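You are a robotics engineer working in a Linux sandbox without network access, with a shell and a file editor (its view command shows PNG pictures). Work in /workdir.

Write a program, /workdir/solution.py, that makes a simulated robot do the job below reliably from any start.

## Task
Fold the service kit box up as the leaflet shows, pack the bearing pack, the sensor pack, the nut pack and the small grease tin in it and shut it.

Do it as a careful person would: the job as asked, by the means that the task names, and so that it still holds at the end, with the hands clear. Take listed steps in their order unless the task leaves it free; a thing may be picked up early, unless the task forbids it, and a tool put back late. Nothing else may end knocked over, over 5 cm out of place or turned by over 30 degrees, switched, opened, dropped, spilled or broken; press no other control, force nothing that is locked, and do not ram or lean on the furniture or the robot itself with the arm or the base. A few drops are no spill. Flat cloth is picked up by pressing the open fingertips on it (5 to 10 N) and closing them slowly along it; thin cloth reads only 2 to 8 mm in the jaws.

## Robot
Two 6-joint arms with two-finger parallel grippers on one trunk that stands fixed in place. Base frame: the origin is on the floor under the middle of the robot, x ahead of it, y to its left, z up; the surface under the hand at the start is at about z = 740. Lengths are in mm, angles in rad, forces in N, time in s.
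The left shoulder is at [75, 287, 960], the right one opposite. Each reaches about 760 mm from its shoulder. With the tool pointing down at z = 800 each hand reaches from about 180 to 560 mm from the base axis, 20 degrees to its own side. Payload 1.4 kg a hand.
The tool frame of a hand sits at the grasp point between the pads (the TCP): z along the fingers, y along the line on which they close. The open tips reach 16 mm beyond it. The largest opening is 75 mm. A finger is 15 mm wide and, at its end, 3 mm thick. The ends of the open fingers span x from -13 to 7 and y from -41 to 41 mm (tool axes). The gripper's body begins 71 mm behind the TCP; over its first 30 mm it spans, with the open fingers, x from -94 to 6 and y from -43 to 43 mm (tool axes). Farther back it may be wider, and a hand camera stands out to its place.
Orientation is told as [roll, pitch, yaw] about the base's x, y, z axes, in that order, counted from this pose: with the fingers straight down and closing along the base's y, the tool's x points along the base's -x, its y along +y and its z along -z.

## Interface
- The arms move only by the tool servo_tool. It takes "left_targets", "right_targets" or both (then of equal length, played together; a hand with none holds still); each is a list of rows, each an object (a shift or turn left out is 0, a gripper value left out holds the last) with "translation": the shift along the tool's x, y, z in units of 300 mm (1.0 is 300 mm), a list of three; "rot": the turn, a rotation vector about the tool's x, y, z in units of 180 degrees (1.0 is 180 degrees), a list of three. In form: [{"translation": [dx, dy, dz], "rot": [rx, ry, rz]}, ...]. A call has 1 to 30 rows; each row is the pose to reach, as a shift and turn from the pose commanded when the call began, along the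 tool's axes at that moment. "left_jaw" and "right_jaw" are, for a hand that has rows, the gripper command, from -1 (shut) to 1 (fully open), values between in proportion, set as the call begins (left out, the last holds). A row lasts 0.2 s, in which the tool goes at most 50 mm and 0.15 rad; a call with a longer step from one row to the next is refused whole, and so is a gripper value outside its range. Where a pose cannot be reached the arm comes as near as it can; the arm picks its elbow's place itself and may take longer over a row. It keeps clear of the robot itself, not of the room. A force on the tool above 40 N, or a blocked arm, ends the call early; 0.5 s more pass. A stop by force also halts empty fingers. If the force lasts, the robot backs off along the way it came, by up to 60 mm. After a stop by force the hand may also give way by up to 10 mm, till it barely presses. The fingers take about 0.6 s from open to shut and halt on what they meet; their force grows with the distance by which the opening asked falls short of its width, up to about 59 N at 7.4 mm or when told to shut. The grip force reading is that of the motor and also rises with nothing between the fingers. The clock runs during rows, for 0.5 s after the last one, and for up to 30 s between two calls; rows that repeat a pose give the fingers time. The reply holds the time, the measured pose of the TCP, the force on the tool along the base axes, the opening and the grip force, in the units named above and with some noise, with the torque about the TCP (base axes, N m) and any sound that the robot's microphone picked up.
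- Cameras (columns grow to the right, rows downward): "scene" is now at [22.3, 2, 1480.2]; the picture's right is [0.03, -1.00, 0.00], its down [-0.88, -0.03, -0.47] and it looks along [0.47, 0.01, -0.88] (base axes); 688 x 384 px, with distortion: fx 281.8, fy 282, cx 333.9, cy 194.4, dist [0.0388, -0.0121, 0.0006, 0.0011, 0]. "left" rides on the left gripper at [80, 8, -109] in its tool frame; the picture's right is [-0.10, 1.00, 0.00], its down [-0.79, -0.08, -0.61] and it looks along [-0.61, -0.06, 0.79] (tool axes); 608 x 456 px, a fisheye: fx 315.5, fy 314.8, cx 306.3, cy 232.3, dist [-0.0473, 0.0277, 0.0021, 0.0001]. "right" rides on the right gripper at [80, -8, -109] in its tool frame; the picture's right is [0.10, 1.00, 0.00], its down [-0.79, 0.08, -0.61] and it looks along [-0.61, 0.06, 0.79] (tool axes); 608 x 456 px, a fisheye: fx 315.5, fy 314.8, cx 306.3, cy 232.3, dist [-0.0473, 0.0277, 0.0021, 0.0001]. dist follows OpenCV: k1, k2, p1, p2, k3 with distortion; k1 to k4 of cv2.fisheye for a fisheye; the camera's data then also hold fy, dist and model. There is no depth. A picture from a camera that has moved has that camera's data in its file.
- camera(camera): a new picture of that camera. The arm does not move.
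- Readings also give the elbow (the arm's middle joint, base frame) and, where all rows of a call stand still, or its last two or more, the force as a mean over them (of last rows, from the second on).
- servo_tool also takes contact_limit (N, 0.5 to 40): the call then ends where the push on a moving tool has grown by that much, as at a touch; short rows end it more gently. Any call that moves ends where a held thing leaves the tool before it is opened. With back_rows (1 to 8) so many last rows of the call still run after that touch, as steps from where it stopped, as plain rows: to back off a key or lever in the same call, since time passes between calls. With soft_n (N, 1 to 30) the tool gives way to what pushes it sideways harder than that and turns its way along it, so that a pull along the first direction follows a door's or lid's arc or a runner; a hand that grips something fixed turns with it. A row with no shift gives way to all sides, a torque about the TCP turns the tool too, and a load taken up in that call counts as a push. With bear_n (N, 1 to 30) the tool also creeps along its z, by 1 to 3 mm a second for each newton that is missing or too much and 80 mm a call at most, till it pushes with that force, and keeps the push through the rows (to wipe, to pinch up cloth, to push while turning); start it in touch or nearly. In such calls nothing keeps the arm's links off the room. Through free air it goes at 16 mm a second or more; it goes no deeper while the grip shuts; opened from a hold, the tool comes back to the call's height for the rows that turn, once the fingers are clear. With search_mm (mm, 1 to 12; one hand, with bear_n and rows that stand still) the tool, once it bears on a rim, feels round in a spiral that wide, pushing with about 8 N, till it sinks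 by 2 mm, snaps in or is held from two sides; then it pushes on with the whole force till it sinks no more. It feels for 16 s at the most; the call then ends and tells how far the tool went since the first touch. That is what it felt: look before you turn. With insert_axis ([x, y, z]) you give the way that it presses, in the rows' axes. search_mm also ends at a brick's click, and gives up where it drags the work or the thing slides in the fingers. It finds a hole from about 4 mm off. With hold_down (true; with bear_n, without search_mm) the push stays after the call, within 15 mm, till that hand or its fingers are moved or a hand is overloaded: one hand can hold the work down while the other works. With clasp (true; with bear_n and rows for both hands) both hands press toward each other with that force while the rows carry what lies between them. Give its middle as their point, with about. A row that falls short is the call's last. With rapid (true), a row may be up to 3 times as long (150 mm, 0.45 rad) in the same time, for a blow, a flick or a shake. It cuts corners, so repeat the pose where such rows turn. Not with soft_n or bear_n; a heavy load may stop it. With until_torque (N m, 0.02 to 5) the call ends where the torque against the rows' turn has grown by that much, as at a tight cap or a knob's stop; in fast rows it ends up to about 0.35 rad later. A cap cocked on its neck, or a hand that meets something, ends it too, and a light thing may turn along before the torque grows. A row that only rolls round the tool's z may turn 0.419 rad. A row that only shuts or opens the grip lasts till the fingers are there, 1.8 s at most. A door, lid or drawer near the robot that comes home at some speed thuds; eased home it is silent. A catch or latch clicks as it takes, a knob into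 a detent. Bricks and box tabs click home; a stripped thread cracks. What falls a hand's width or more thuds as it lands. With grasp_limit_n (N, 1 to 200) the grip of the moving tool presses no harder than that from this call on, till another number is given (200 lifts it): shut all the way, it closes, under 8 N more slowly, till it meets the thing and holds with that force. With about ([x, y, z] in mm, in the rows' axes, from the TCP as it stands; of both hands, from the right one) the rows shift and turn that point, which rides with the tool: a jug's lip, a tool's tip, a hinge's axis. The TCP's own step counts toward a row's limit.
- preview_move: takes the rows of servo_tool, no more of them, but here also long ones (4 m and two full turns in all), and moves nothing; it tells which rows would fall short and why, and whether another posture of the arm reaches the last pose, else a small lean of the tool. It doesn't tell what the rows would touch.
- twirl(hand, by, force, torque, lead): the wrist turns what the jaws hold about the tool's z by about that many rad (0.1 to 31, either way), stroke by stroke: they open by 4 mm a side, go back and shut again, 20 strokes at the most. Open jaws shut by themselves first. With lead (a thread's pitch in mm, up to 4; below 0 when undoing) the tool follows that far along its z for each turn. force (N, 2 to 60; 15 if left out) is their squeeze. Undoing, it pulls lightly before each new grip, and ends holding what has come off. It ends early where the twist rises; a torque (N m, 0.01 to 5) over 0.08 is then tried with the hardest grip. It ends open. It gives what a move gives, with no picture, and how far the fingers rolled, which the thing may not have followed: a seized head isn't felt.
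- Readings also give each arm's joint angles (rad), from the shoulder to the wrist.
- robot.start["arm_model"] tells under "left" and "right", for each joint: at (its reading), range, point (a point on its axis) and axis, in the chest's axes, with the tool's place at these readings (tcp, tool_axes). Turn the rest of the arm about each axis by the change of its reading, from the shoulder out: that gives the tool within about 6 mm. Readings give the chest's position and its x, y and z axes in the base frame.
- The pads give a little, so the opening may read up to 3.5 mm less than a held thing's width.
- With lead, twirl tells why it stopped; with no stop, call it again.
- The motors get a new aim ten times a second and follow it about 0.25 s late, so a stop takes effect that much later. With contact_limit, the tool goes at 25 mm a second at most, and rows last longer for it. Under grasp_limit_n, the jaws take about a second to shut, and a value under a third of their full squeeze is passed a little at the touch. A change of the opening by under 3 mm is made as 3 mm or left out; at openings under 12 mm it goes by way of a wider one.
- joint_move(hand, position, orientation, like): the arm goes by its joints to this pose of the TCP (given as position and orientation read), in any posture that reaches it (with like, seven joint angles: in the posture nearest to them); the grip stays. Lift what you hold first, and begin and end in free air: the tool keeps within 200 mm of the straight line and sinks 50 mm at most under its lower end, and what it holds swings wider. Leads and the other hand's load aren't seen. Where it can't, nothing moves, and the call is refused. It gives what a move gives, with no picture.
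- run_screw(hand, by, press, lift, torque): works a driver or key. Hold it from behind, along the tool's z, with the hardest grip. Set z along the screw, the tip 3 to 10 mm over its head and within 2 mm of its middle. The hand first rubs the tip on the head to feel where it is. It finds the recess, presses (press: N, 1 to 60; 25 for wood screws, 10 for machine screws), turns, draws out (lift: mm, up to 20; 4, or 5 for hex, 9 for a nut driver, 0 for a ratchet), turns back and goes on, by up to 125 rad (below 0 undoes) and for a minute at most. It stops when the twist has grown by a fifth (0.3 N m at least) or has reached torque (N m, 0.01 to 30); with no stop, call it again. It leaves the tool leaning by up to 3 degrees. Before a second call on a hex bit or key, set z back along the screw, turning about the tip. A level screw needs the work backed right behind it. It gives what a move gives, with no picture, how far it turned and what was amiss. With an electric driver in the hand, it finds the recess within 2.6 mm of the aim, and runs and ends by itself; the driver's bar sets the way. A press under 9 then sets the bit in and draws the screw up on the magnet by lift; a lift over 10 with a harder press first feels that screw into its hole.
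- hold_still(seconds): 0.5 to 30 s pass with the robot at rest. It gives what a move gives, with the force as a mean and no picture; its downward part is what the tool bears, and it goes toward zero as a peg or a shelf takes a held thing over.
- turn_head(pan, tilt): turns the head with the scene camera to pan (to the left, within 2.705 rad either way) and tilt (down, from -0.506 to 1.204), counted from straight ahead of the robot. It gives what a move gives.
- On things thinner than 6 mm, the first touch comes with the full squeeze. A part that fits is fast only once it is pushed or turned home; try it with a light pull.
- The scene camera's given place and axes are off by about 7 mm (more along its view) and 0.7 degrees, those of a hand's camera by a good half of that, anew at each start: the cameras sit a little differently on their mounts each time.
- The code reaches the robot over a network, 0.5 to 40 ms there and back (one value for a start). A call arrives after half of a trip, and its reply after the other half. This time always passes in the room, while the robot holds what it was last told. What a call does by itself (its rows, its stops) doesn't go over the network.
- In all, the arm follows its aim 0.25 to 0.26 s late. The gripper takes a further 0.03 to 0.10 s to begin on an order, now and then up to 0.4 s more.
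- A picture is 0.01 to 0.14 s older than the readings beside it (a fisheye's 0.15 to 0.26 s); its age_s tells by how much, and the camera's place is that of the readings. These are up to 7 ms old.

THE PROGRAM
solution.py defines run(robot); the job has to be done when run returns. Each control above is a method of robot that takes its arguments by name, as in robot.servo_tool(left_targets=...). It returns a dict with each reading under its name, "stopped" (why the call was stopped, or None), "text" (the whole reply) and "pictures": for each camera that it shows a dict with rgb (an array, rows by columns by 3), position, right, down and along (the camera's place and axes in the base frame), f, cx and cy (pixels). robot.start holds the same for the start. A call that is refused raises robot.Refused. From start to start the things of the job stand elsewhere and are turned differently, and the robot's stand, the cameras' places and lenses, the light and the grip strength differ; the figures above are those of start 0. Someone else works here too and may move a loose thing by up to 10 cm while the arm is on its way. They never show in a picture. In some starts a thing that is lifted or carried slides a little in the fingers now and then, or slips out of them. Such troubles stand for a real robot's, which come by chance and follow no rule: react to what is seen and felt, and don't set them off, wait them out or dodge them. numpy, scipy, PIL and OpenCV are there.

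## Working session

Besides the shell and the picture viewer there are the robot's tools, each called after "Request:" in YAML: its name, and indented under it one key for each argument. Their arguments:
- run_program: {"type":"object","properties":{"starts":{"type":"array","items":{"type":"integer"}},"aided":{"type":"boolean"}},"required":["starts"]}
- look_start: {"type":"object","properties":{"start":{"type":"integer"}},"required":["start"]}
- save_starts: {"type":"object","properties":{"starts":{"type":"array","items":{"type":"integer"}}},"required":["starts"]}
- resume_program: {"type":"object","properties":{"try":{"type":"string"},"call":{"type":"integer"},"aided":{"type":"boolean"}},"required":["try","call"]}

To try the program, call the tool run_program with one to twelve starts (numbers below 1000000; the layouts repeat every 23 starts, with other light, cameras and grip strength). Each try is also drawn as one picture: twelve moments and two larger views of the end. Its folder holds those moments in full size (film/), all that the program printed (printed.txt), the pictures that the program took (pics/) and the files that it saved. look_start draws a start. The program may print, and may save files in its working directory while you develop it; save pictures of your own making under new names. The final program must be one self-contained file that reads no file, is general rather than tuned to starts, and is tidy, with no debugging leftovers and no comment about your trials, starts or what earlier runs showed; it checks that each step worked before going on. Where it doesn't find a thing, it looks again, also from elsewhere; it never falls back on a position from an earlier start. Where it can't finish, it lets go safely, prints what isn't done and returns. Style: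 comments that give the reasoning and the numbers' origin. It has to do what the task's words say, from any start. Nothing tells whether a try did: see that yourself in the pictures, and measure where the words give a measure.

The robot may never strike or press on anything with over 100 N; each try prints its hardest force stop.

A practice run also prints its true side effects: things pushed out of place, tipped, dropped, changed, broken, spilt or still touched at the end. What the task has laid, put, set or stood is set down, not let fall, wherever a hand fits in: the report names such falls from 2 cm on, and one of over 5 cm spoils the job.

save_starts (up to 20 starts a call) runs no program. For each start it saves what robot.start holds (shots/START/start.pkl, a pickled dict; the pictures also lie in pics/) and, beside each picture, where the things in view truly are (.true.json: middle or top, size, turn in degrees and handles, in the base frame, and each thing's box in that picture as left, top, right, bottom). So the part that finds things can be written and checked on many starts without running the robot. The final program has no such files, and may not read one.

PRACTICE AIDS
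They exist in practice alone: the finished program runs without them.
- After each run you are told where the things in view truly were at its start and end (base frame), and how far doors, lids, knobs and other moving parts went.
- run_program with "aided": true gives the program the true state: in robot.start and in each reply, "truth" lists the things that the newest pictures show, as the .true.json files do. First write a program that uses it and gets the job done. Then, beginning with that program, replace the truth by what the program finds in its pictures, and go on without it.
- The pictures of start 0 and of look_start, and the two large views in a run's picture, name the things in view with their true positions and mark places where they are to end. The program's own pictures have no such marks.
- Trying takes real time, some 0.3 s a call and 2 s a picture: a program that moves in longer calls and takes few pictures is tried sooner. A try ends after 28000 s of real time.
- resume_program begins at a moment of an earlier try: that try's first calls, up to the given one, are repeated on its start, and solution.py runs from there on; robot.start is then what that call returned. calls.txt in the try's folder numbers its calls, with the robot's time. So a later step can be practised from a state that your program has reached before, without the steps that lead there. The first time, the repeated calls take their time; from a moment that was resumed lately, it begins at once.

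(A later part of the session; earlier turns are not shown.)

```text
truly, parts that move: service kit box left front ear turns from 90 (shut) to 0 (open) degrees: -0 at the start, -9 to 148.7 on the way, 89.6 at the end; service kit box left side turns from 90 (shut) to 0 (open) degrees: 0 at the start, 0 to 140.5 on the way, 90.3 at the end; service kit box front wall turns from 90 (shut) to 0 (open) degrees: -0 at the start, -0.2 to 90.5 on the way, 89.6 at the end; service kit box wall top turns from 90 (shut) to 0 (open) degrees: -0 at the start, -1.3 to 80.3 on the way, 78.4 at the end; service kit box inner wall turns from 90 (shut) to 0 (open) degrees: -0 at the start, -0 to 129.8 on the way, 100.6 at the end; service kit box left back ear turns from 90 (shut) to 0 (open) degrees: 0 at the start, -9.2 to 150.3 on the way, 89 at the end; service kit box back wall turns from 90 (shut) to 0 (open) degrees: -0 at the start, -1.2 to 78.1 on the way, 24.9 at the end; service kit box right front ear turns from 90 (shut) to 0 (open) degrees: -0 at the start, -3.6 to 150.1 on the way, 89.6 at the end
FAILED Defeat('the fetching of the bearing pack has not worked') 
end call 845 1961s real 2256s cpu 272s

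start 5: the program ran to its end; ended at 541 s after 241 calls; force stops 0; side effects: none; picture: runs/076_start5/film.png
truly, at the start (base frame, mm): service kit box middle [427.0, 171.0, 741.0], turned -10.0 degrees; bearing pack middle [500.0, -257.0, 749.0], turned 83.0 degrees; service kit box inside top [428.0, 173.0, 743.0], turned -10.0 degrees; sensor pack middle [410.0, -100.0, 749.0], turned 93.0 degrees; nut pack middle [575.0, -89.0, 749.0], turned -108.0 degrees; small grease tin middle [340.0, -281.0, 749.0], turned 38.0 degrees; service kit box left front ear middle [294.0, 91.0, 741.0], turned to -0.0 degrees (shut 90.0, open 0.0); service kit box left side middle [312.0, 192.0, 741.0], turned to 0.0 degrees (shut 90.0, open 0.0); service kit box front wall middle [409.0, 71.0, 741.0], turned to -0.0 degrees (shut 90.0, open 0.0); service kit box wall top middle [404.0, 42.0, 741.0], turned to -0.0 degrees (shut 90.0, open 0.0); service kit box inner wall middle [399.0, 14.0, 741.0], turned to -0.0 degrees (shut 90.0, open 0.0); service kit box left back ear middle [330.0, 292.0, 741.0], turned to 0.0 degrees (shut 90.0, open 0.0); service kit box back wall middle [445.0, 272.0, 741.0], turned to -0.0 degrees (shut 90.0, open 0.0); service kit box right front ear middle [524.0, 50.0, 741.0], turned to -0.0 degrees (shut 90.0, open 0.0); service kit box right side middle [543.0, 151.0, 741.0], turned to 0.0 degrees (shut 90.0, open 0.0); service kit box left lid wing middle [358.0, 389.0, 741.0], turned to 0.0 degrees (shut 90.0, open 0.0)
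truly, at the end (base frame, mm): service kit box middle [397.0, 109.0, 742.0], turned 25.0 degrees; bearing pack middle [500.0, -257.0, 749.0], turned 83.0 degrees; service kit box inside top [397.0, 111.0, 743.0], turned 25.0 degrees; sensor pack middle [415.0, -225.0, 749.0], turned 180.0 degrees; nut pack middle [533.0, -189.0, 749.0], turned -90.0 degrees; small grease tin middle [340.0, -281.0, 749.0], turned 38.0 degrees; service kit box left front ear middle [368.0, 13.0, 772.0], turned to 87.3 degrees (shut 90.0, open 0.0); service kit box lid middle [313.0, 290.0, 741.0], turned to 0.3 degrees (shut 90.0, open 0.0); service kit box right lid wing middle [408.0, 338.0, 742.0], turned to 0.2 degrees (shut 90.0, open 0.0); service kit box front wall middle [441.0, 17.0, 742.0], turned to 0.4 degrees (shut 90.0, open 0.0); service kit box left side middle [310.0, 68.0, 767.0], turned to 79.3 degrees (shut 90.0, open 0.0); service kit box wall top middle [453.0, -9.0, 742.0], turned to 2.3 degrees (shut 90.0, open 0.0); service kit box lid flap middle [273.0, 373.0, 742.0], turned to 0.0 degrees (shut 90.0, open 0.0); service kit box inner wall middle [465.0, -34.0, 748.0], turned to 10.7 degrees (shut 90.0, open 0.0); service kit box back wall middle [354.0, 202.0, 742.0], turned to -0.4 degrees (shut 90.0, open 0.0); service kit box right back ear middle [426.0, 206.0, 771.0], turned to 85.9 degrees (shut 90.0, open 0.0)
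truly, parts that move: service kit box left front ear turns from 90 (shut) to 0 (open) degrees: -0 at the start, -24.8 to 149.7 on the way, 87.3 at the end; service kit box left side turns from 90 (shut) to 0 (open) degrees: 0 at the start, 0 to 145.2 on the way, 79.3 at the end; service kit box front wall turns from 90 (shut) to 0 (open) degrees: -0 at the start, -0 to 1.2 on the way, 0.4 at the end; service kit box wall top turns from 90 (shut) to 0 (open) degrees: -0 at the start, -0 to 14.8 on the way, 2.3 at the end; service kit box inner wall turns from 90 (shut) to 0 (open) degrees: -0 at the start, -0 to 27.5 on the way, 10.7 at the end; service kit box left back ear turns from 90 (shut) to 0 (open) degrees: 0 at the start, -24.7 to 0 on the way, -10.1 at the end; service kit box back wall turns from 90 (shut) to 0 (open) degrees: -0 at the start, -1.4 to -0 on the way, -0.4 at the end; service kit box right front ear turns from 90 (shut) to 0 (open) degrees: -0 at the start, -6.5 to 0.2 on the way, -0.9 at the end
FAILED Defeat('the arms have no way to do the twist of the back ear-') 
end call 241 541s real 671s cpu 48s

start 6: the program ran to its end; ended at 432 s after 185 calls; force stops 0; side effects: none; picture: runs/076_start6/film.png
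truly, at the start (base frame, mm): service kit box middle [352.0, 119.0, 741.0], turned -23.0 degrees; bearing pack middle [320.0, -295.0, 749.0], turned -26.0 degrees; service kit box inside top [353.0, 120.0, 743.0], turned -23.0 degrees; sensor pack middle [506.0, -277.0, 749.0], turned -168.0 degrees; nut pack middle [530.0, -92.0, 749.0], turned 151.0 degrees; small grease tin middle [407.0, -209.0, 749.0], turned -59.0 degrees; service kit box left front ear middle [204.0, 70.0, 741.0], turned to -0.0 degrees (shut 90.0, open 0.0); service kit box left side middle [244.0, 165.0, 741.0], turned to 0.0 degrees (shut 90.0, open 0.0); service kit box front wall middle [312.0, 24.0, 741.0], turned to -0.0 degrees (shut 90.0, open 0.0); service kit box wall top middle [301.0, -2.0, 741.0], turned to -0.0 degrees (shut 90.0, open 0.0); service kit box inner wall middle [289.0, -28.0, 741.0], turned to -0.0 degrees (shut 90.0, open 0.0); service kit box left back ear middle [284.0, 258.0, 741.0], turned to 0.0 degrees (shut 90.0, open 0.0); service kit box back wall middle [392.0, 213.0, 741.0], turned to -0.0 degrees (shut 90.0, open 0.0); service kit box right front ear middle [419.0, -22.0, 741.0], turned to -0.0 degrees (shut 90.0, open 0.0); service kit box right side middle [460.0, 73.0, 741.0], turned to 0.0 degrees (shut 90.0, open 0.0); service kit box right back ear middle [500.0, 166.0, 741.0], turned to 0.0 degrees (shut 90.0, open 0.0)
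truly, at the end (base frame, mm): service kit box middle [405.0, 125.0, 742.0], turned 25.0 degrees; service kit box inside top [405.0, 126.0, 743.0], turned 25.0 degrees; sensor pack middle [506.0, -277.0, 749.0], turned -168.0 degrees; nut pack middle [538.0, -180.0, 749.0], turned 90.0 degrees; small grease tin middle [407.0, -209.0, 749.0], turned -59.0 degrees; service kit box left front ear middle [378.0, 30.0, 770.0], turned to 87.4 degrees (shut 90.0, open 0.0); service kit box back wall middle [362.0, 218.0, 742.0], turned to -0.0 degrees (shut 90.0, open 0.0); service kit box lid middle [321.0, 306.0, 741.0], turned to 0.0 degrees (shut 90.0, open 0.0); service kit box right back ear middle [436.0, 221.0, 772.0], turned to 87.4 degrees (shut 90.0, open 0.0); service kit box front wall middle [449.0, 32.0, 742.0], turned to 0.0 degrees (shut 90.0, open 0.0); service kit box left back ear middle [277.0, 177.0, 767.0], turned to -0.6 degrees (shut 90.0, open 0.0); service kit box left side middle [320.0, 85.0, 767.0], turned to 84.7 degrees (shut 90.0, open 0.0); service kit box wall top middle [461.0, 6.0, 742.0], turned to 0.4 degrees (shut 90.0, open 0.0); service kit box inner wall middle [473.0, -19.0, 747.0], turned to 12.7 degrees (shut 90.0, open 0.0); service kit box left lid wing middle [223.0, 263.0, 742.0], turned to 0.1 degrees (shut 90.0, open 0.0); service kit box right lid wing middle [416.0, 353.0, 742.0], turned to 0.0 degrees (shut 90.0, open 0.0)
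truly, parts that move: service kit box left front ear turns from 90 (shut) to 0 (open) degrees: -0 at the start, -12.7 to 149.7 on the way, 87.4 at the end; service kit box left side turns from 90 (shut) to 0 (open) degrees: 0 at the start, 0 to 142.2 on the way, 84.7 at the end; service kit box front wall turns from 90 (shut) to 0 (open) degrees: -0 at the start, -0.2 to 0.6 on the way, 0 at the end; service kit box wall top turns from 90 (shut) to 0 (open) degrees: -0 at the start, -0.2 to 14.9 on the way, 0.4 at the end; service kit box inner wall turns from 90 (shut) to 0 (open) degrees: -0 at the start, -0 to 29.9 on the way, 12.7 at the end; service kit box left back ear turns from 90 (shut) to 0 (open) degrees: 0 at the start, -13 to 0 on the way, -0.6 at the end; service kit box back wall turns from 90 (shut) to 0 (open) degrees: -0 at the start, -1 to 0.3 on the way, -0 at the end; service kit box right front ear turns from 90 (shut) to 0 (open) degrees: -0 at the start, -9.2 to -0 on the way, -0.8 at the end
FAILED Defeat('the arms have no way to do the twist of the back ear-') 
end call 185 431s real 568s cpu 42s

start 7: the program ran to its end; ended at 1153 s after 485 calls; force stops 0; side effects: none; picture: runs/076_start7/film.png
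truly, at the start (base frame, mm): service kit box middle [470.0, 299.0, 741.0], turned 151.0 degrees; bearing pack middle [414.0, -43.0, 749.0], turned 100.0 degrees; service kit box inside top [470.0, 298.0, 743.0], turned 151.0 degrees; sensor pack middle [543.0, -199.0, 749.0], turned 92.0 degrees; nut pack middle [719.0, -43.0, 749.0], turned -148.0 degrees; small grease tin middle [559.0, -50.0, 749.0], turned 99.0 degrees; service kit box right lid wing middle [278.0, 175.0, 741.0], turned to 0.0 degrees (shut 90.0, open 0.0); service kit box lid flap middle [327.0, 45.0, 741.0], turned to 0.0 degrees (shut 90.0, open 0.0); service kit box lid middle [373.0, 126.0, 741.0], turned to -0.0 degrees (shut 90.0, open 0.0); service kit box right back ear middle [319.0, 268.0, 741.0], turned to 0.0 degrees (shut 90.0, open 0.0); service kit box back wall middle [420.0, 210.0, 741.0], turned to -0.0 degrees (shut 90.0, open 0.0); service kit box left lid wing middle [464.0, 71.0, 741.0], turned to 0.0 degrees (shut 90.0, open 0.0); service kit box right side middle [368.0, 357.0, 741.0], turned to 0.0 degrees (shut 90.0, open 0.0); service kit box left back ear middle [522.0, 153.0, 741.0], turned to 0.0 degrees (shut 90.0, open 0.0); service kit box left side middle [573.0, 242.0, 741.0], turned to -0.0 degrees (shut 90.0, open 0.0); service kit box right front ear middle [419.0, 446.0, 741.0], turned to -0.0 degrees (shut 90.0, open 0.0)
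truly, at the end (base frame, mm): service kit box middle [397.0, -7.0, 742.0], turned -1.0 degrees; bearing pack middle [371.0, -287.0, 749.0], turned 89.0 degrees; service kit box inside top [397.0, -5.0, 743.0], turned -1.0 degrees; sensor pack middle [543.0, -199.0, 749.0], turned 92.0 degrees; nut pack middle [719.0, -43.0, 749.0], turned -148.0 degrees; small grease tin middle [430.0, -228.0, 749.0], turned 27.0 degrees; service kit box back wall middle [399.0, 96.0, 742.0], turned to -0.0 degrees (shut 90.0, open 0.0); service kit box left back ear middle [331.0, 69.0, 771.0], turned to 87.7 degrees (shut 90.0, open 0.0); service kit box lid middle [401.0, 193.0, 741.0], turned to 0.0 degrees (shut 90.0, open 0.0); service kit box right back ear middle [462.0, 67.0, 768.0], turned to 86.9 degrees (shut 90.0, open 0.0); service kit box inner wall middle [395.0, -156.0, 766.0], turned to 49.0 degrees (shut 90.0, open 0.0); service kit box left lid wing middle [294.0, 198.0, 742.0], turned to 0.2 degrees (shut 90.0, open 0.0); service kit box wall top middle [395.0, -138.0, 746.0], turned to -0.1 degrees (shut 90.0, open 0.0); service kit box left front ear middle [329.0, -80.0, 771.0], turned to 86.4 degrees (shut 90.0, open 0.0); service kit box front wall middle [395.0, -109.0, 743.0], turned to 4.4 degrees (shut 90.0, open 0.0); service kit box right front ear middle [459.0, -82.0, 768.0], turned to 87.8 degrees (shut 90.0, open 0.0)
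truly, parts that move: service kit box right lid wing turns from 90 (shut) to 0 (open) degrees: 0 at the start, 0 to 0.9 on the way, 0.9 at the end; service kit box lid flap turns from 90 (shut) to 0 (open) degrees: 0 at the start, 0 to 0 on the way, 0 at the end; service kit box lid turns from 90 (shut) to 0 (open) degrees: -0 at the start, -0 to 1.9 on the way, 0 at the end; service kit box right back ear turns from 90 (shut) to 0 (open) degrees: 0 at the start, -28 to 149.4 on the way, 86.9 at the end; service kit box back wall turns from 90 (shut) to 0 (open) degrees: -0 at the start, -1.4 to 8.3 on the way, -0 at the end; service kit box left lid wing turns from 90 (shut) to 0 (open) degrees: 0 at the start, 0 to 0.2 on the way, 0.2 at the end; service kit box right side turns from 90 (shut) to 0 (open) degrees: 0 at the start, 0 to 148.2 on the way, 88.3 at the end; service kit box left back ear turns from 90 (shut) to 0 (open) degrees: 0 at the start, -2.5 to 150.1 on the way, 87.7 at the end
FAILED Defeat('the sweep of the front has not worked') 
end call 485 1153s real 1441s cpu 210s

start 8: the program ran to its end; ended at 175 s after 70 calls; force stops 0; side effects: none; picture: runs/076_start8/film.png
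truly, at the start (base frame, mm): service kit box middle [390.0, 287.0, 741.0], turned 15.0 degrees; bearing pack middle [553.0, -95.0, 749.0], turned 145.0 degrees; service kit box inside top [389.0, 289.0, 743.0], turned 15.0 degrees; sensor pack middle [418.0, 27.0, 749.0], turned 166.0 degrees; nut pack middle [289.0, -71.0, 749.0], turned -87.0 degrees; small grease tin middle [235.0, 88.0, 749.0], turned 178.0 degrees; service kit box left side middle [276.0, 258.0, 741.0], turned to 0.0 degrees (shut 90.0, open 0.0); service kit box left front ear middle [302.0, 159.0, 741.0], turned to -0.0 degrees (shut 90.0, open 0.0); service kit box front wall middle [416.0, 188.0, 741.0], turned to -0.0 degrees (shut 90.0, open 0.0); service kit box wall top middle [423.0, 161.0, 741.0], turned to -0.0 degrees (shut 90.0, open 0.0); service kit box left back ear middle [251.0, 356.0, 741.0], turned to 0.0 degrees (shut 90.0, open 0.0); service kit box inner wall middle [430.0, 133.0, 741.0], turned to -0.0 degrees (shut 90.0, open 0.0); service kit box back wall middle [364.0, 386.0, 741.0], turned to -0.0 degrees (shut 90.0, open 0.0); service kit box right side middle [503.0, 317.0, 741.0], turned to 0.0 degrees (shut 90.0, open 0.0); service kit box right front ear middle [529.0, 218.0, 741.0], turned to -0.0 degrees (shut 90.0, open 0.0); service kit box left lid wing middle [236.0, 457.0, 741.0], turned to 0.0 degrees (shut 90.0, open 0.0)
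truly, at the end (base frame, mm): service kit box middle [390.0, 287.0, 742.0], turned 14.0 degrees; bearing pack middle [553.0, -95.0, 749.0], turned 145.0 degrees; service kit box inside top [390.0, 289.0, 743.0], turned 14.0 degrees; sensor pack middle [418.0, 27.0, 749.0], turned 166.0 degrees; nut pack middle [289.0, -71.0, 749.0], turned -87.0 degrees; small grease tin middle [235.0, 88.0, 749.0], turned 178.0 degrees; service kit box inner wall middle [430.0, 132.0, 742.0], turned to 0.2 degrees (shut 90.0, open 0.0); service kit box wall top middle [423.0, 160.0, 742.0], turned to -0.2 degrees (shut 90.0, open 0.0); service kit box left front ear middle [322.0, 164.0, 767.0], turned to -5.5 degrees (shut 90.0, open 0.0); service kit box left side middle [300.0, 264.0, 767.0], turned to 85.6 degrees (shut 90.0, open 0.0); service kit box front wall middle [415.0, 188.0, 742.0], turned to 0.0 degrees (shut 90.0, open 0.0); service kit box right front ear middle [529.0, 217.0, 742.0], turned to 0.0 degrees (shut 90.0, open 0.0); service kit box left back ear middle [272.0, 362.0, 767.0], turned to -5.9 degrees (shut 90.0, open 0.0); service kit box back wall middle [365.0, 386.0, 741.0], turned to 0.0 degrees (shut 90.0, open 0.0); service kit box right side middle [504.0, 316.0, 742.0], turned to -0.0 degrees (shut 90.0, open 0.0); service kit box left lid wing middle [237.0, 457.0, 742.0], turned to 0.0 degrees (shut 90.0, open 0.0)
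truly, parts that move: service kit box left side turns from 90 (shut) to 0 (open) degrees: 0 at the start, 0 to 144.3 on the way, 85.6 at the end; service kit box left front ear turns from 90 (shut) to 0 (open) degrees: -0 at the start, -18 to -0 on the way, -5.5 at the end; service kit box front wall turns from 90 (shut) to 0 (open) degrees: -0 at the start, -0.3 to -0 on the way, 0 at the end; service kit box wall top turns from 90 (shut) to 0 (open) degrees: -0 at the start, -0.2 to -0 on the way, -0.2 at the end; service kit box left back ear turns from 90 (shut) to 0 (open) degrees: 0 at the start, -18.3 to 0 on the way, -5.9 at the end; service kit box inner wall turns from 90 (shut) to 0 (open) degrees: -0 at the start, -0 to 0.3 on the way, 0.2 at the end; service kit box back wall turns from 90 (shut) to 0 (open) degrees: -0 at the start, -0 to -0 on the way, 0 at the end; service kit box right side turns from 90 (shut) to 0 (open) degrees: 0 at the start, 0 to 0 on the way, -0 at the end
FAILED Defeat('the arms have no way to do the pinch of the side+') 
end call 70 174s real 252s cpu 37s

start 9: the program ran to its end; ended at 1101 s after 471 calls; force stops 0; side effects: none; picture: runs/076_start9/film.png
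truly, at the start (base frame, mm): service kit box middle [445.0, 126.0, 741.0], turned 10.0 degrees; bearing pack middle [375.0, -242.0, 749.0], turned 27.0 degrees; service kit box inside top [444.0, 128.0, 743.0], turned 10.0 degrees; sensor pack middle [473.0, -209.0, 749.0], turned -4.0 degrees; nut pack middle [573.0, -173.0, 749.0], turned 33.0 degrees; small grease tin middle [635.0, -318.0, 749.0], turned -124.0 degrees; service kit box left side middle [329.0, 107.0, 741.0], turned to 0.0 degrees (shut 90.0, open 0.0); service kit box left back ear middle [312.0, 207.0, 741.0], turned to 0.0 degrees (shut 90.0, open 0.0); service kit box left front ear middle [346.0, 6.0, 741.0], turned to -0.0 degrees (shut 90.0, open 0.0); service kit box back wall middle [428.0, 227.0, 741.0], turned to -0.0 degrees (shut 90.0, open 0.0); service kit box front wall middle [462.0, 26.0, 741.0], turned to -0.0 degrees (shut 90.0, open 0.0); service kit box wall top middle [466.0, -3.0, 741.0], turned to -0.0 degrees (shut 90.0, open 0.0); service kit box left lid wing middle [306.0, 308.0, 741.0], turned to 0.0 degrees (shut 90.0, open 0.0); service kit box inner wall middle [471.0, -31.0, 741.0], turned to -0.0 degrees (shut 90.0, open 0.0); service kit box lid middle [412.0, 323.0, 741.0], turned to 0.0 degrees (shut 90.0, open 0.0); service kit box right side middle [560.0, 146.0, 741.0], turned to 0.0 degrees (shut 90.0, open 0.0)
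truly, at the end (base frame, mm): service kit box middle [402.0, 23.0, 742.0], turned -11.0 degrees; bearing pack middle [375.0, -242.0, 749.0], turned 27.0 degrees; service kit box inside top [403.0, 24.0, 743.0], turned -11.0 degrees; sensor pack middle [494.0, -242.0, 749.0], turned -1.0 degrees; nut pack middle [573.0, -173.0, 749.0], turned 33.0 degrees; small grease tin middle [635.0, -318.0, 749.0], turned -124.0 degrees; service kit box back wall middle [421.0, 123.0, 741.0], turned to 0.1 degrees (shut 90.0, open 0.0); service kit box left back ear middle [352.0, 108.0, 769.0], turned to 87.0 degrees (shut 90.0, open 0.0); service kit box lid middle [439.0, 219.0, 741.0], turned to 0.0 degrees (shut 90.0, open 0.0); service kit box right back ear middle [482.0, 84.0, 771.0], turned to 86.3 degrees (shut 90.0, open 0.0); service kit box left lid wing middle [335.0, 241.0, 742.0], turned to 0.1 degrees (shut 90.0, open 0.0); service kit box inner wall middle [375.0, -126.0, 760.0], turned to 47.7 degrees (shut 90.0, open 0.0); service kit box wall top middle [378.0, -106.0, 742.0], turned to -0.3 degrees (shut 90.0, open 0.0); service kit box left side middle [310.0, 40.0, 767.0], turned to 85.7 degrees (shut 90.0, open 0.0); service kit box right front ear middle [454.0, -66.0, 772.0], turned to 81.8 degrees (shut 90.0, open 0.0); service kit box left front ear middle [326.0, -39.0, 769.0], turned to 87.7 degrees (shut 90.0, open 0.0)
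truly, parts that move: service kit box left side turns from 90 (shut) to 0 (open) degrees: 0 at the start, 0 to 143.8 on the way, 85.7 at the end; service kit box left back ear turns from 90 (shut) to 0 (open) degrees: 0 at the start, -17.1 to 149.6 on the way, 87 at the end; service kit box left front ear turns from 90 (shut) to 0 (open) degrees: -0 at the start, -16.8 to 149.1 on the way, 87.7 at the end; service kit box back wall turns from 90 (shut) to 0 (open) degrees: -0 at the start, -1.2 to 8.2 on the way, 0.1 at the end; service kit box front wall turns from 90 (shut) to 0 (open) degrees: -0 at the start, -0.7 to 15 on the way, -0.3 at the end; service kit box wall top turns from 90 (shut) to 0 (open) degrees: -0 at the start, -1.2 to 14.2 on the way, -0.3 at the end; service kit box left lid wing turns from 90 (shut) to 0 (open) degrees: 0 at the start, 0 to 0.1 on the way, 0.1 at the end; service kit box inner wall turns from 90 (shut) to 0 (open) degrees: -0 at the start, -0 to 89.4 on the way, 47.7 at the end
FAILED Defeat('the sweep of the front has not worked') 
end call 471 1101s real 1421s cpu 220s

start 11: the program ran to its end; ended at 480 s after 206 calls; force stops 0; side effects: none; picture: runs/076_start11/film.png
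truly, at the start (base frame, mm): service kit box middle [329.0, 133.0, 741.0], turned 5.0 degrees; bearing pack middle [429.0, -118.0, 749.0], turned -113.0 degrees; service kit box inside top [329.0, 134.0, 743.0], turned 5.0 degrees; sensor pack middle [558.0, -38.0, 749.0], turned 165.0 degrees; nut pack middle [518.0, -277.0, 749.0], turned -90.0 degrees; small grease tin middle [265.0, -197.0, 749.0], turned 132.0 degrees; service kit box front wall middle [338.0, 31.0, 741.0], turned to -0.0 degrees (shut 90.0, open 0.0); service kit box left side middle [212.0, 123.0, 741.0], turned to -0.0 degrees (shut 90.0, open 0.0); service kit box wall top middle [340.0, 2.0, 741.0], turned to -0.0 degrees (shut 90.0, open 0.0); service kit box back wall middle [320.0, 235.0, 741.0], turned to -0.0 degrees (shut 90.0, open 0.0); service kit box left front ear middle [221.0, 20.0, 741.0], turned to -0.0 degrees (shut 90.0, open 0.0); service kit box right side middle [446.0, 143.0, 741.0], turned to 0.0 degrees (shut 90.0, open 0.0); service kit box inner wall middle [343.0, -26.0, 741.0], turned to -0.0 degrees (shut 90.0, open 0.0); service kit box right front ear middle [454.0, 41.0, 741.0], turned to -0.0 degrees (shut 90.0, open 0.0); service kit box left back ear middle [204.0, 224.0, 741.0], turned to 0.0 degrees (shut 90.0, open 0.0); service kit box right back ear middle [437.0, 244.0, 741.0], turned to 0.0 degrees (shut 90.0, open 0.0)
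truly, at the end (base frame, mm): service kit box middle [410.0, 128.0, 742.0], turned 24.0 degrees; bearing pack middle [421.0, -221.0, 749.0], turned -180.0 degrees; service kit box inside top [410.0, 129.0, 743.0], turned 24.0 degrees; sensor pack middle [518.0, -200.0, 749.0], turned 90.0 degrees; nut pack middle [518.0, -277.0, 749.0], turned -90.0 degrees; small grease tin middle [265.0, -197.0, 749.0], turned 132.0 degrees; service kit box left front ear middle [382.0, 33.0, 770.0], turned to 87.1 degrees (shut 90.0, open 0.0); service kit box back wall middle [369.0, 221.0, 742.0], turned to -0.0 degrees (shut 90.0, open 0.0); service kit box lid middle [329.0, 310.0, 741.0], turned to 0.0 degrees (shut 90.0, open 0.0); service kit box right back ear middle [441.0, 224.0, 771.0], turned to 85.9 degrees (shut 90.0, open 0.0); service kit box left back ear middle [283.0, 182.0, 767.0], turned to -1.0 degrees (shut 90.0, open 0.0); service kit box left side middle [325.0, 90.0, 767.0], turned to 84.5 degrees (shut 90.0, open 0.0); service kit box front wall middle [452.0, 35.0, 742.0], turned to -0.0 degrees (shut 90.0, open 0.0); service kit box wall top middle [464.0, 8.0, 742.0], turned to 1.0 degrees (shut 90.0, open 0.0); service kit box inner wall middle [475.0, -17.0, 749.0], turned to 16.8 degrees (shut 90.0, open 0.0); service kit box left lid wing middle [231.0, 270.0, 742.0], turned to 0.4 degrees (shut 90.0, open 0.0)
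truly, parts that move: service kit box front wall turns from 90 (shut) to 0 (open) degrees: -0 at the start, -0.1 to 1 on the way, -0 at the end; service kit box left side turns from 90 (shut) to 0 (open) degrees: -0 at the start, -0 to 142 on the way, 84.5 at the end; service kit box wall top turns from 90 (shut) to 0 (open) degrees: -0 at the start, -0.2 to 14.6 on the way, 1 at the end; service kit box back wall turns from 90 (shut) to 0 (open) degrees: -0 at the start, -1.1 to 0.1 on the way, -0 at the end; service kit box left front ear turns from 90 (shut) to 0 (open) degrees: -0 at the start, -12.1 to 150 on the way, 87.1 at the end; service kit box right side turns from 90 (shut) to 0 (open) degrees: 0 at the start, 0 to 136.9 on the way, 81.3 at the end; service kit box inner wall turns from 90 (shut) to 0 (open) degrees: -0 at the start, -0 to 36.9 on the way, 16.8 at the end; service kit box right front ear turns from 90 (shut) to 0 (open) degrees: -0 at the start, -3.3 to -0 on the way, -1 at the end
FAILED Defeat('the arms have no way to do the twist of the back ear-') 
end call 206 480s real 613s cpu 49s

start 12: the program ran to its end; ended at 1136 s after 458 calls; force stops 0; side effects: none; picture: runs/076_start12/film.png
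truly, at the start (base frame, mm): service kit box middle [426.0, 207.0, 741.0], turned 10.0 degrees; bearing pack middle [314.0, -142.0, 749.0], turned -99.0 degrees; service kit box inside top [426.0, 208.0, 743.0], turned 10.0 degrees; sensor pack middle [428.0, -252.0, 749.0], turned -5.0 degrees; nut pack middle [494.0, -110.0, 749.0], turned 72.0 degrees; small grease tin middle [303.0, -262.0, 749.0], turned 134.0 degrees; service kit box left front ear middle [329.0, 85.0, 741.0], turned to -0.0 degrees (shut 90.0, open 0.0); service kit box left side middle [311.0, 186.0, 741.0], turned to 0.0 degrees (shut 90.0, open 0.0); service kit box front wall middle [444.0, 106.0, 741.0], turned to -0.0 degrees (shut 90.0, open 0.0); service kit box wall top middle [449.0, 77.0, 741.0], turned to -0.0 degrees (shut 90.0, open 0.0); service kit box inner wall middle [454.0, 49.0, 741.0], turned to -0.0 degrees (shut 90.0, open 0.0); service kit box left back ear middle [293.0, 286.0, 741.0], turned to 0.0 degrees (shut 90.0, open 0.0); service kit box back wall middle [408.0, 307.0, 741.0], turned to -0.0 degrees (shut 90.0, open 0.0); service kit box left lid wing middle [285.0, 387.0, 741.0], turned to 0.0 degrees (shut 90.0, open 0.0); service kit box right front ear middle [559.0, 126.0, 741.0], turned to -0.0 degrees (shut 90.0, open 0.0); service kit box right side middle [541.0, 227.0, 741.0], turned to 0.0 degrees (shut 90.0, open 0.0)
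truly, at the end (base frame, mm): service kit box middle [398.0, 23.0, 742.0], turned -9.0 degrees; bearing pack middle [508.0, -201.0, 749.0], turned 180.0 degrees; service kit box inside top [398.0, 24.0, 743.0], turned -9.0 degrees; sensor pack middle [428.0, -252.0, 749.0], turned -5.0 degrees; nut pack middle [452.0, -335.0, 749.0], turned 90.0 degrees; small grease tin middle [303.0, -262.0, 749.0], turned 134.0 degrees; service kit box back wall middle [414.0, 124.0, 742.0], turned to -0.0 degrees (shut 90.0, open 0.0); service kit box left back ear middle [346.0, 107.0, 769.0], turned to 87.1 degrees (shut 90.0, open 0.0); service kit box lid middle [430.0, 219.0, 741.0], turned to 0.0 degrees (shut 90.0, open 0.0); service kit box right back ear middle [476.0, 86.0, 771.0], turned to 86.4 degrees (shut 90.0, open 0.0); service kit box left lid wing middle [326.0, 240.0, 742.0], turned to 0.1 degrees (shut 90.0, open 0.0); service kit box inner wall middle [372.0, -127.0, 760.0], turned to 46.3 degrees (shut 90.0, open 0.0); service kit box wall top middle [376.0, -107.0, 742.0], turned to -0.5 degrees (shut 90.0, open 0.0); service kit box right front ear middle [451.0, -62.0, 771.0], turned to 86.0 degrees (shut 90.0, open 0.0); service kit box left front ear middle [322.0, -40.0, 769.0], turned to 87.7 degrees (shut 90.0, open 0.0); service kit box front wall middle [381.0, -78.0, 742.0], turned to 0.1 degrees (shut 90.0, open 0.0)
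truly, parts that move: service kit box left front ear turns from 90 (shut) to 0 (open) degrees: -0 at the start, -16.5 to 150 on the way, 87.7 at the end; service kit box left side turns from 90 (shut) to 0 (open) degrees: 0 at the start, 0 to 143.8 on the way, 85.5 at the end; service kit box front wall turns from 90 (shut) to 0 (open) degrees: -0 at the start, -1.2 to 15.2 on the way, 0.1 at the end; service kit box wall top turns from 90 (shut) to 0 (open) degrees: -0 at the start, -1.4 to 14.7 on the way, -0.5 at the end; service kit box inner wall turns from 90 (shut) to 0 (open) degrees: -0 at the start, -0 to 86.8 on the way, 46.3 at the end; service kit box left back ear turns from 90 (shut) to 0 (open) degrees: 0 at the start, -16.8 to 149.9 on the way, 87.1 at the end; service kit box back wall turns from 90 (shut) to 0 (open) degrees: -0 at the start, -1.1 to 7.4 on the way, -0 at the end; service kit box left lid wing turns from 90 (shut) to 0 (open) degrees: 0 at the start, 0 to 0.1 on the way, 0.1 at the end
FAILED Defeat('the sweep of the front has not worked') 
end call 458 1135s real 1411s cpu 215s

start 15: the program ran to its end; ended at 1179 s after 551 calls; force stops 0; side effects: none; picture: runs/076_start15/film.png
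truly, at the start (base frame, mm): service kit box middle [555.0, 146.0, 741.0], turned 37.0 degrees; bearing pack middle [614.0, -122.0, 749.0], turned 105.0 degrees; service kit box inside top [554.0, 147.0, 743.0], turned 37.0 degrees; sensor pack middle [524.0, -108.0, 749.0], turned 12.0 degrees; nut pack middle [429.0, -121.0, 749.0], turned 7.0 degrees; small grease tin middle [369.0, -261.0, 749.0], turned -106.0 degrees; service kit box left back ear middle [400.0, 156.0, 741.0], turned to 0.0 degrees (shut 90.0, open 0.0); service kit box left lid wing middle [347.0, 243.0, 741.0], turned to 0.0 degrees (shut 90.0, open 0.0); service kit box left front ear middle [524.0, -7.0, 741.0], turned to -0.0 degrees (shut 90.0, open 0.0); service kit box left side middle [461.0, 75.0, 741.0], turned to 0.0 degrees (shut 90.0, open 0.0); service kit box back wall middle [493.0, 227.0, 741.0], turned to -0.0 degrees (shut 90.0, open 0.0); service kit box lid middle [434.0, 304.0, 741.0], turned to 0.0 degrees (shut 90.0, open 0.0); service kit box lid flap middle [378.0, 378.0, 741.0], turned to 0.0 degrees (shut 90.0, open 0.0); service kit box wall top middle [634.0, 41.0, 741.0], turned to -0.0 degrees (shut 90.0, open 0.0); service kit box inner wall middle [651.0, 19.0, 741.0], turned to -0.0 degrees (shut 90.0, open 0.0); service kit box front wall middle [617.0, 64.0, 741.0], turned to -0.0 degrees (shut 90.0, open 0.0)
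truly, at the end (base frame, mm): service kit box middle [399.0, 51.0, 742.0], turned -12.0 degrees; bearing pack middle [614.0, -122.0, 749.0], turned 105.0 degrees; service kit box inside top [399.0, 53.0, 743.0], turned -12.0 degrees; sensor pack middle [511.0, -203.0, 749.0], turned 0.0 degrees; nut pack middle [432.0, -220.0, 749.0], turned 180.0 degrees; small grease tin middle [369.0, -261.0, 749.0], turned -106.0 degrees; service kit box back wall middle [421.0, 151.0, 742.0], turned to -0.0 degrees (shut 90.0, open 0.0); service kit box left back ear middle [350.0, 138.0, 770.0], turned to 87.3 degrees (shut 90.0, open 0.0); service kit box lid middle [442.0, 246.0, 741.0], turned to 0.0 degrees (shut 90.0, open 0.0); service kit box right back ear middle [479.0, 109.0, 770.0], turned to 89.0 degrees (shut 90.0, open 0.0); service kit box inner wall middle [366.0, -95.0, 762.0], turned to 50.7 degrees (shut 90.0, open 0.0); service kit box left lid wing middle [338.0, 272.0, 742.0], turned to 0.1 degrees (shut 90.0, open 0.0); service kit box right front ear middle [446.0, -39.0, 770.0], turned to 81.7 degrees (shut 90.0, open 0.0); service kit box wall top middle [370.0, -77.0, 742.0], turned to -0.1 degrees (shut 90.0, open 0.0); service kit box front wall middle [376.0, -49.0, 742.0], turned to 1.0 degrees (shut 90.0, open 0.0); service kit box left side middle [306.0, 72.0, 767.0], turned to 83.3 degrees (shut 90.0, open 0.0)
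truly, parts that move: service kit box left back ear turns from 90 (shut) to 0 (open) degrees: 0 at the start, -9 to 149.8 on the way, 87.3 at the end; service kit box left lid wing turns from 90 (shut) to 0 (open) degrees: 0 at the start, 0 to 0.1 on the way, 0.1 at the end; service kit box left front ear turns from 90 (shut) to 0 (open) degrees: -0 at the start, -8.7 to 149.7 on the way, 86.2 at the end; service kit box left side turns from 90 (shut) to 0 (open) degrees: 0 at the start, 0 to 140.4 on the way, 83.3 at the end; service kit box back wall turns from 90 (shut) to 0 (open) degrees: -0 at the start, -2.1 to 9.2 on the way, -0 at the end; service kit box lid turns from 90 (shut) to 0 (open) degrees: 0 at the start, -0.1 to 1.9 on the way, 0 at the end; service kit box lid flap turns from 90 (shut) to 0 (open) degrees: 0 at the start, 0 to 0 on the way, 0 at the end; service kit box wall top turns from 90 (shut) to 0 (open) degrees: -0 at the start, -1.4 to 14 on the way, -0.1 at the end
FAILED Defeat('the sweep of the front has not worked') 
end call 551 1179s real 1373s cpu 93s

start 16: the program ran to its end; ended at 1702 s after 673 calls; force stops 0; side effects: none; picture: runs/076_start16/film.png
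truly, at the start (base frame, mm): service kit box middle [425.0, 211.0, 741.0], turned -14.0 degrees; bearing pack middle [505.0, -7.0, 749.0], turned -131.0 degrees; service kit box inside top [426.0, 213.0, 743.0], turned -14.0 degrees; sensor pack middle [410.0, -41.0, 749.0], turned 94.0 degrees; nut pack middle [402.0, -110.0, 749.0], turned -57.0 degrees; small grease tin middle [707.0, -70.0, 749.0], turned 0.0 degrees; service kit box left front ear middle [287.0, 139.0, 741.0], turned to -0.0 degrees (shut 90.0, open 0.0); service kit box left side middle [311.0, 239.0, 741.0], turned to -0.0 degrees (shut 90.0, open 0.0); service kit box front wall middle [401.0, 112.0, 741.0], turned to -0.0 degrees (shut 90.0, open 0.0); service kit box left back ear middle [335.0, 337.0, 741.0], turned to 0.0 degrees (shut 90.0, open 0.0); service kit box wall top middle [395.0, 84.0, 741.0], turned to -0.0 degrees (shut 90.0, open 0.0); service kit box inner wall middle [388.0, 56.0, 741.0], turned to -0.0 degrees (shut 90.0, open 0.0); service kit box back wall middle [449.0, 311.0, 741.0], turned to -0.0 degrees (shut 90.0, open 0.0); service kit box left lid wing middle [369.0, 433.0, 741.0], turned to 0.0 degrees (shut 90.0, open 0.0); service kit box right front ear middle [515.0, 84.0, 741.0], turned to -0.0 degrees (shut 90.0, open 0.0); service kit box right side middle [539.0, 184.0, 741.0], turned to 0.0 degrees (shut 90.0, open 0.0)
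truly, at the end (base frame, mm): service kit box middle [407.0, 28.0, 741.0], turned 20.0 degrees; bearing pack middle [361.0, 47.0, 752.0], turned -70.0 degrees; service kit box inside top [407.0, 29.0, 743.0], turned 20.0 degrees; sensor pack middle [499.0, -199.0, 749.0], turned 90.0 degrees; nut pack middle [432.0, 72.0, 752.0], turned -70.0 degrees; small grease tin middle [681.0, -51.0, 761.0], turned 98.0 degrees; service kit box lid flap middle [322.0, 260.0, 851.0], turned to 68.1 degrees (shut 90.0, open 0.0); service kit box right lid wing middle [427.0, 227.0, 815.0], turned to 89.1 degrees (shut 90.0, open 0.0); service kit box lid middle [343.0, 203.0, 796.0], turned to 3.0 degrees (shut 90.0, open 0.0); service kit box left lid wing middle [264.0, 167.0, 815.0], turned to 91.5 degrees (shut 90.0, open 0.0); service kit box back wall middle [373.0, 122.0, 752.0], turned to 24.9 degrees (shut 90.0, open 0.0); service kit box right back ear middle [441.0, 119.0, 768.0], turned to 88.8 degrees (shut 90.0, open 0.0)
truly, parts that move: service kit box left front ear turns from 90 (shut) to 0 (open) degrees: -0 at the start, -24.4 to 149.6 on the way, 89.6 at the end; service kit box left side turns from 90 (shut) to 0 (open) degrees: -0 at the start, -0 to 145 on the way, 88.8 at the end; service kit box front wall turns from 90 (shut) to 0 (open) degrees: -0 at the start, -0.2 to 90.6 on the way, 89.5 at the end; service kit box left back ear turns from 90 (shut) to 0 (open) degrees: 0 at the start, -24.4 to 149.7 on the way, 81.5 at the end; service kit box wall top turns from 90 (shut) to 0 (open) degrees: -0 at the start, -0.8 to 81.6 on the way, 80 at the end; service kit box inner wall turns from 90 (shut) to 0 (open) degrees: -0 at the start, -0 to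 121.9 on the way, 99.1 at the end; service kit box back wall turns from 90 (shut) to 0 (open) degrees: -0 at the start, -1.2 to 37.7 on the way, 24.9 at the end; service kit box left lid wing turns from 90 (shut) to 0 (open) degrees: 0 at the start, 0 to 153.3 on the way, 91.5 at the end
FAILED Defeat('the carrying of the small grease tin has not worked') 
end call 673 1702s real 1992s cpu 350s
```

```bash
cd /workdir && ls src dev runs | head -120 && wc src/*.py
```

```text
dev:
all.py
body.py
cal1.pkl
cal_s1.py
col.py
dry.py
exp.py
exp_cal.py
exp_once.py
exp_shut.py
fit0.py
fit1.py
fit2.py
fit3.py
kfit.py
kin.py
lay.py
lg.sh
m2.py
map.py
map410.txt
map460.txt
mk.sh
off.py
probe.py
rep.py
resid.py
rig.py
stub.py
t.py
t1.py
t2.py
t3.py
t4.py
t5.py
tips.py
util.py
v0.py
v1.py
v2.py
v3.py
v4.py
v5.py
v6.py
v7.py
v8.py
v9.py
why.py

runs:
002_start1
004_start0
005_start0
006_start1
007_start1
008_start1
009_start1
010_start1
011_start1
012_start1
013_start1
014_start1
015_start1
016_start1
017_start1
018_start1
019_start1
020_start1
021_start1
022_start1
023_start1
024_start1
025_start1
026_start1
027_start1
028_start1
029_start1
030_start1
031_start1
032_start1
033_start1
034_start1
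035_start1
036_start1
037_start1
038_start1
039_start1
040_start1
041_start1
042_start1
043_start1
044_start1
045_start1
046_start1
047_start1
048_start1
049_start1
050_start1
051_start1
052_start1
053_start1
054_start1
055_start1
056_start1
057_start1
058_start1
059_start1
060_start1
061_start1
062_start10
062_start12
062_start13
062_start15
062_start16
062_start17
062_start18
062_start2
062_start20
062_start22
   279   1431   9468 src/a_geom.py
   116    723   5654 src/b_box.py
   167   1074   8865 src/c_arms.py
   248   1678  13692 src/d_space.py
   115    875   6611 src/e1_picture.py
   216   1518  11883 src/e2_belief.py
    97    578   4785 src/e3_things.py
   194   1137  10255 src/e4_eyes.py
   103    930   6278 src/f2_carry.py
   431   3269  24089 src/f_fold.py
   336   1988  17170 src/g_job.py
  2302  15201 118750 total
```

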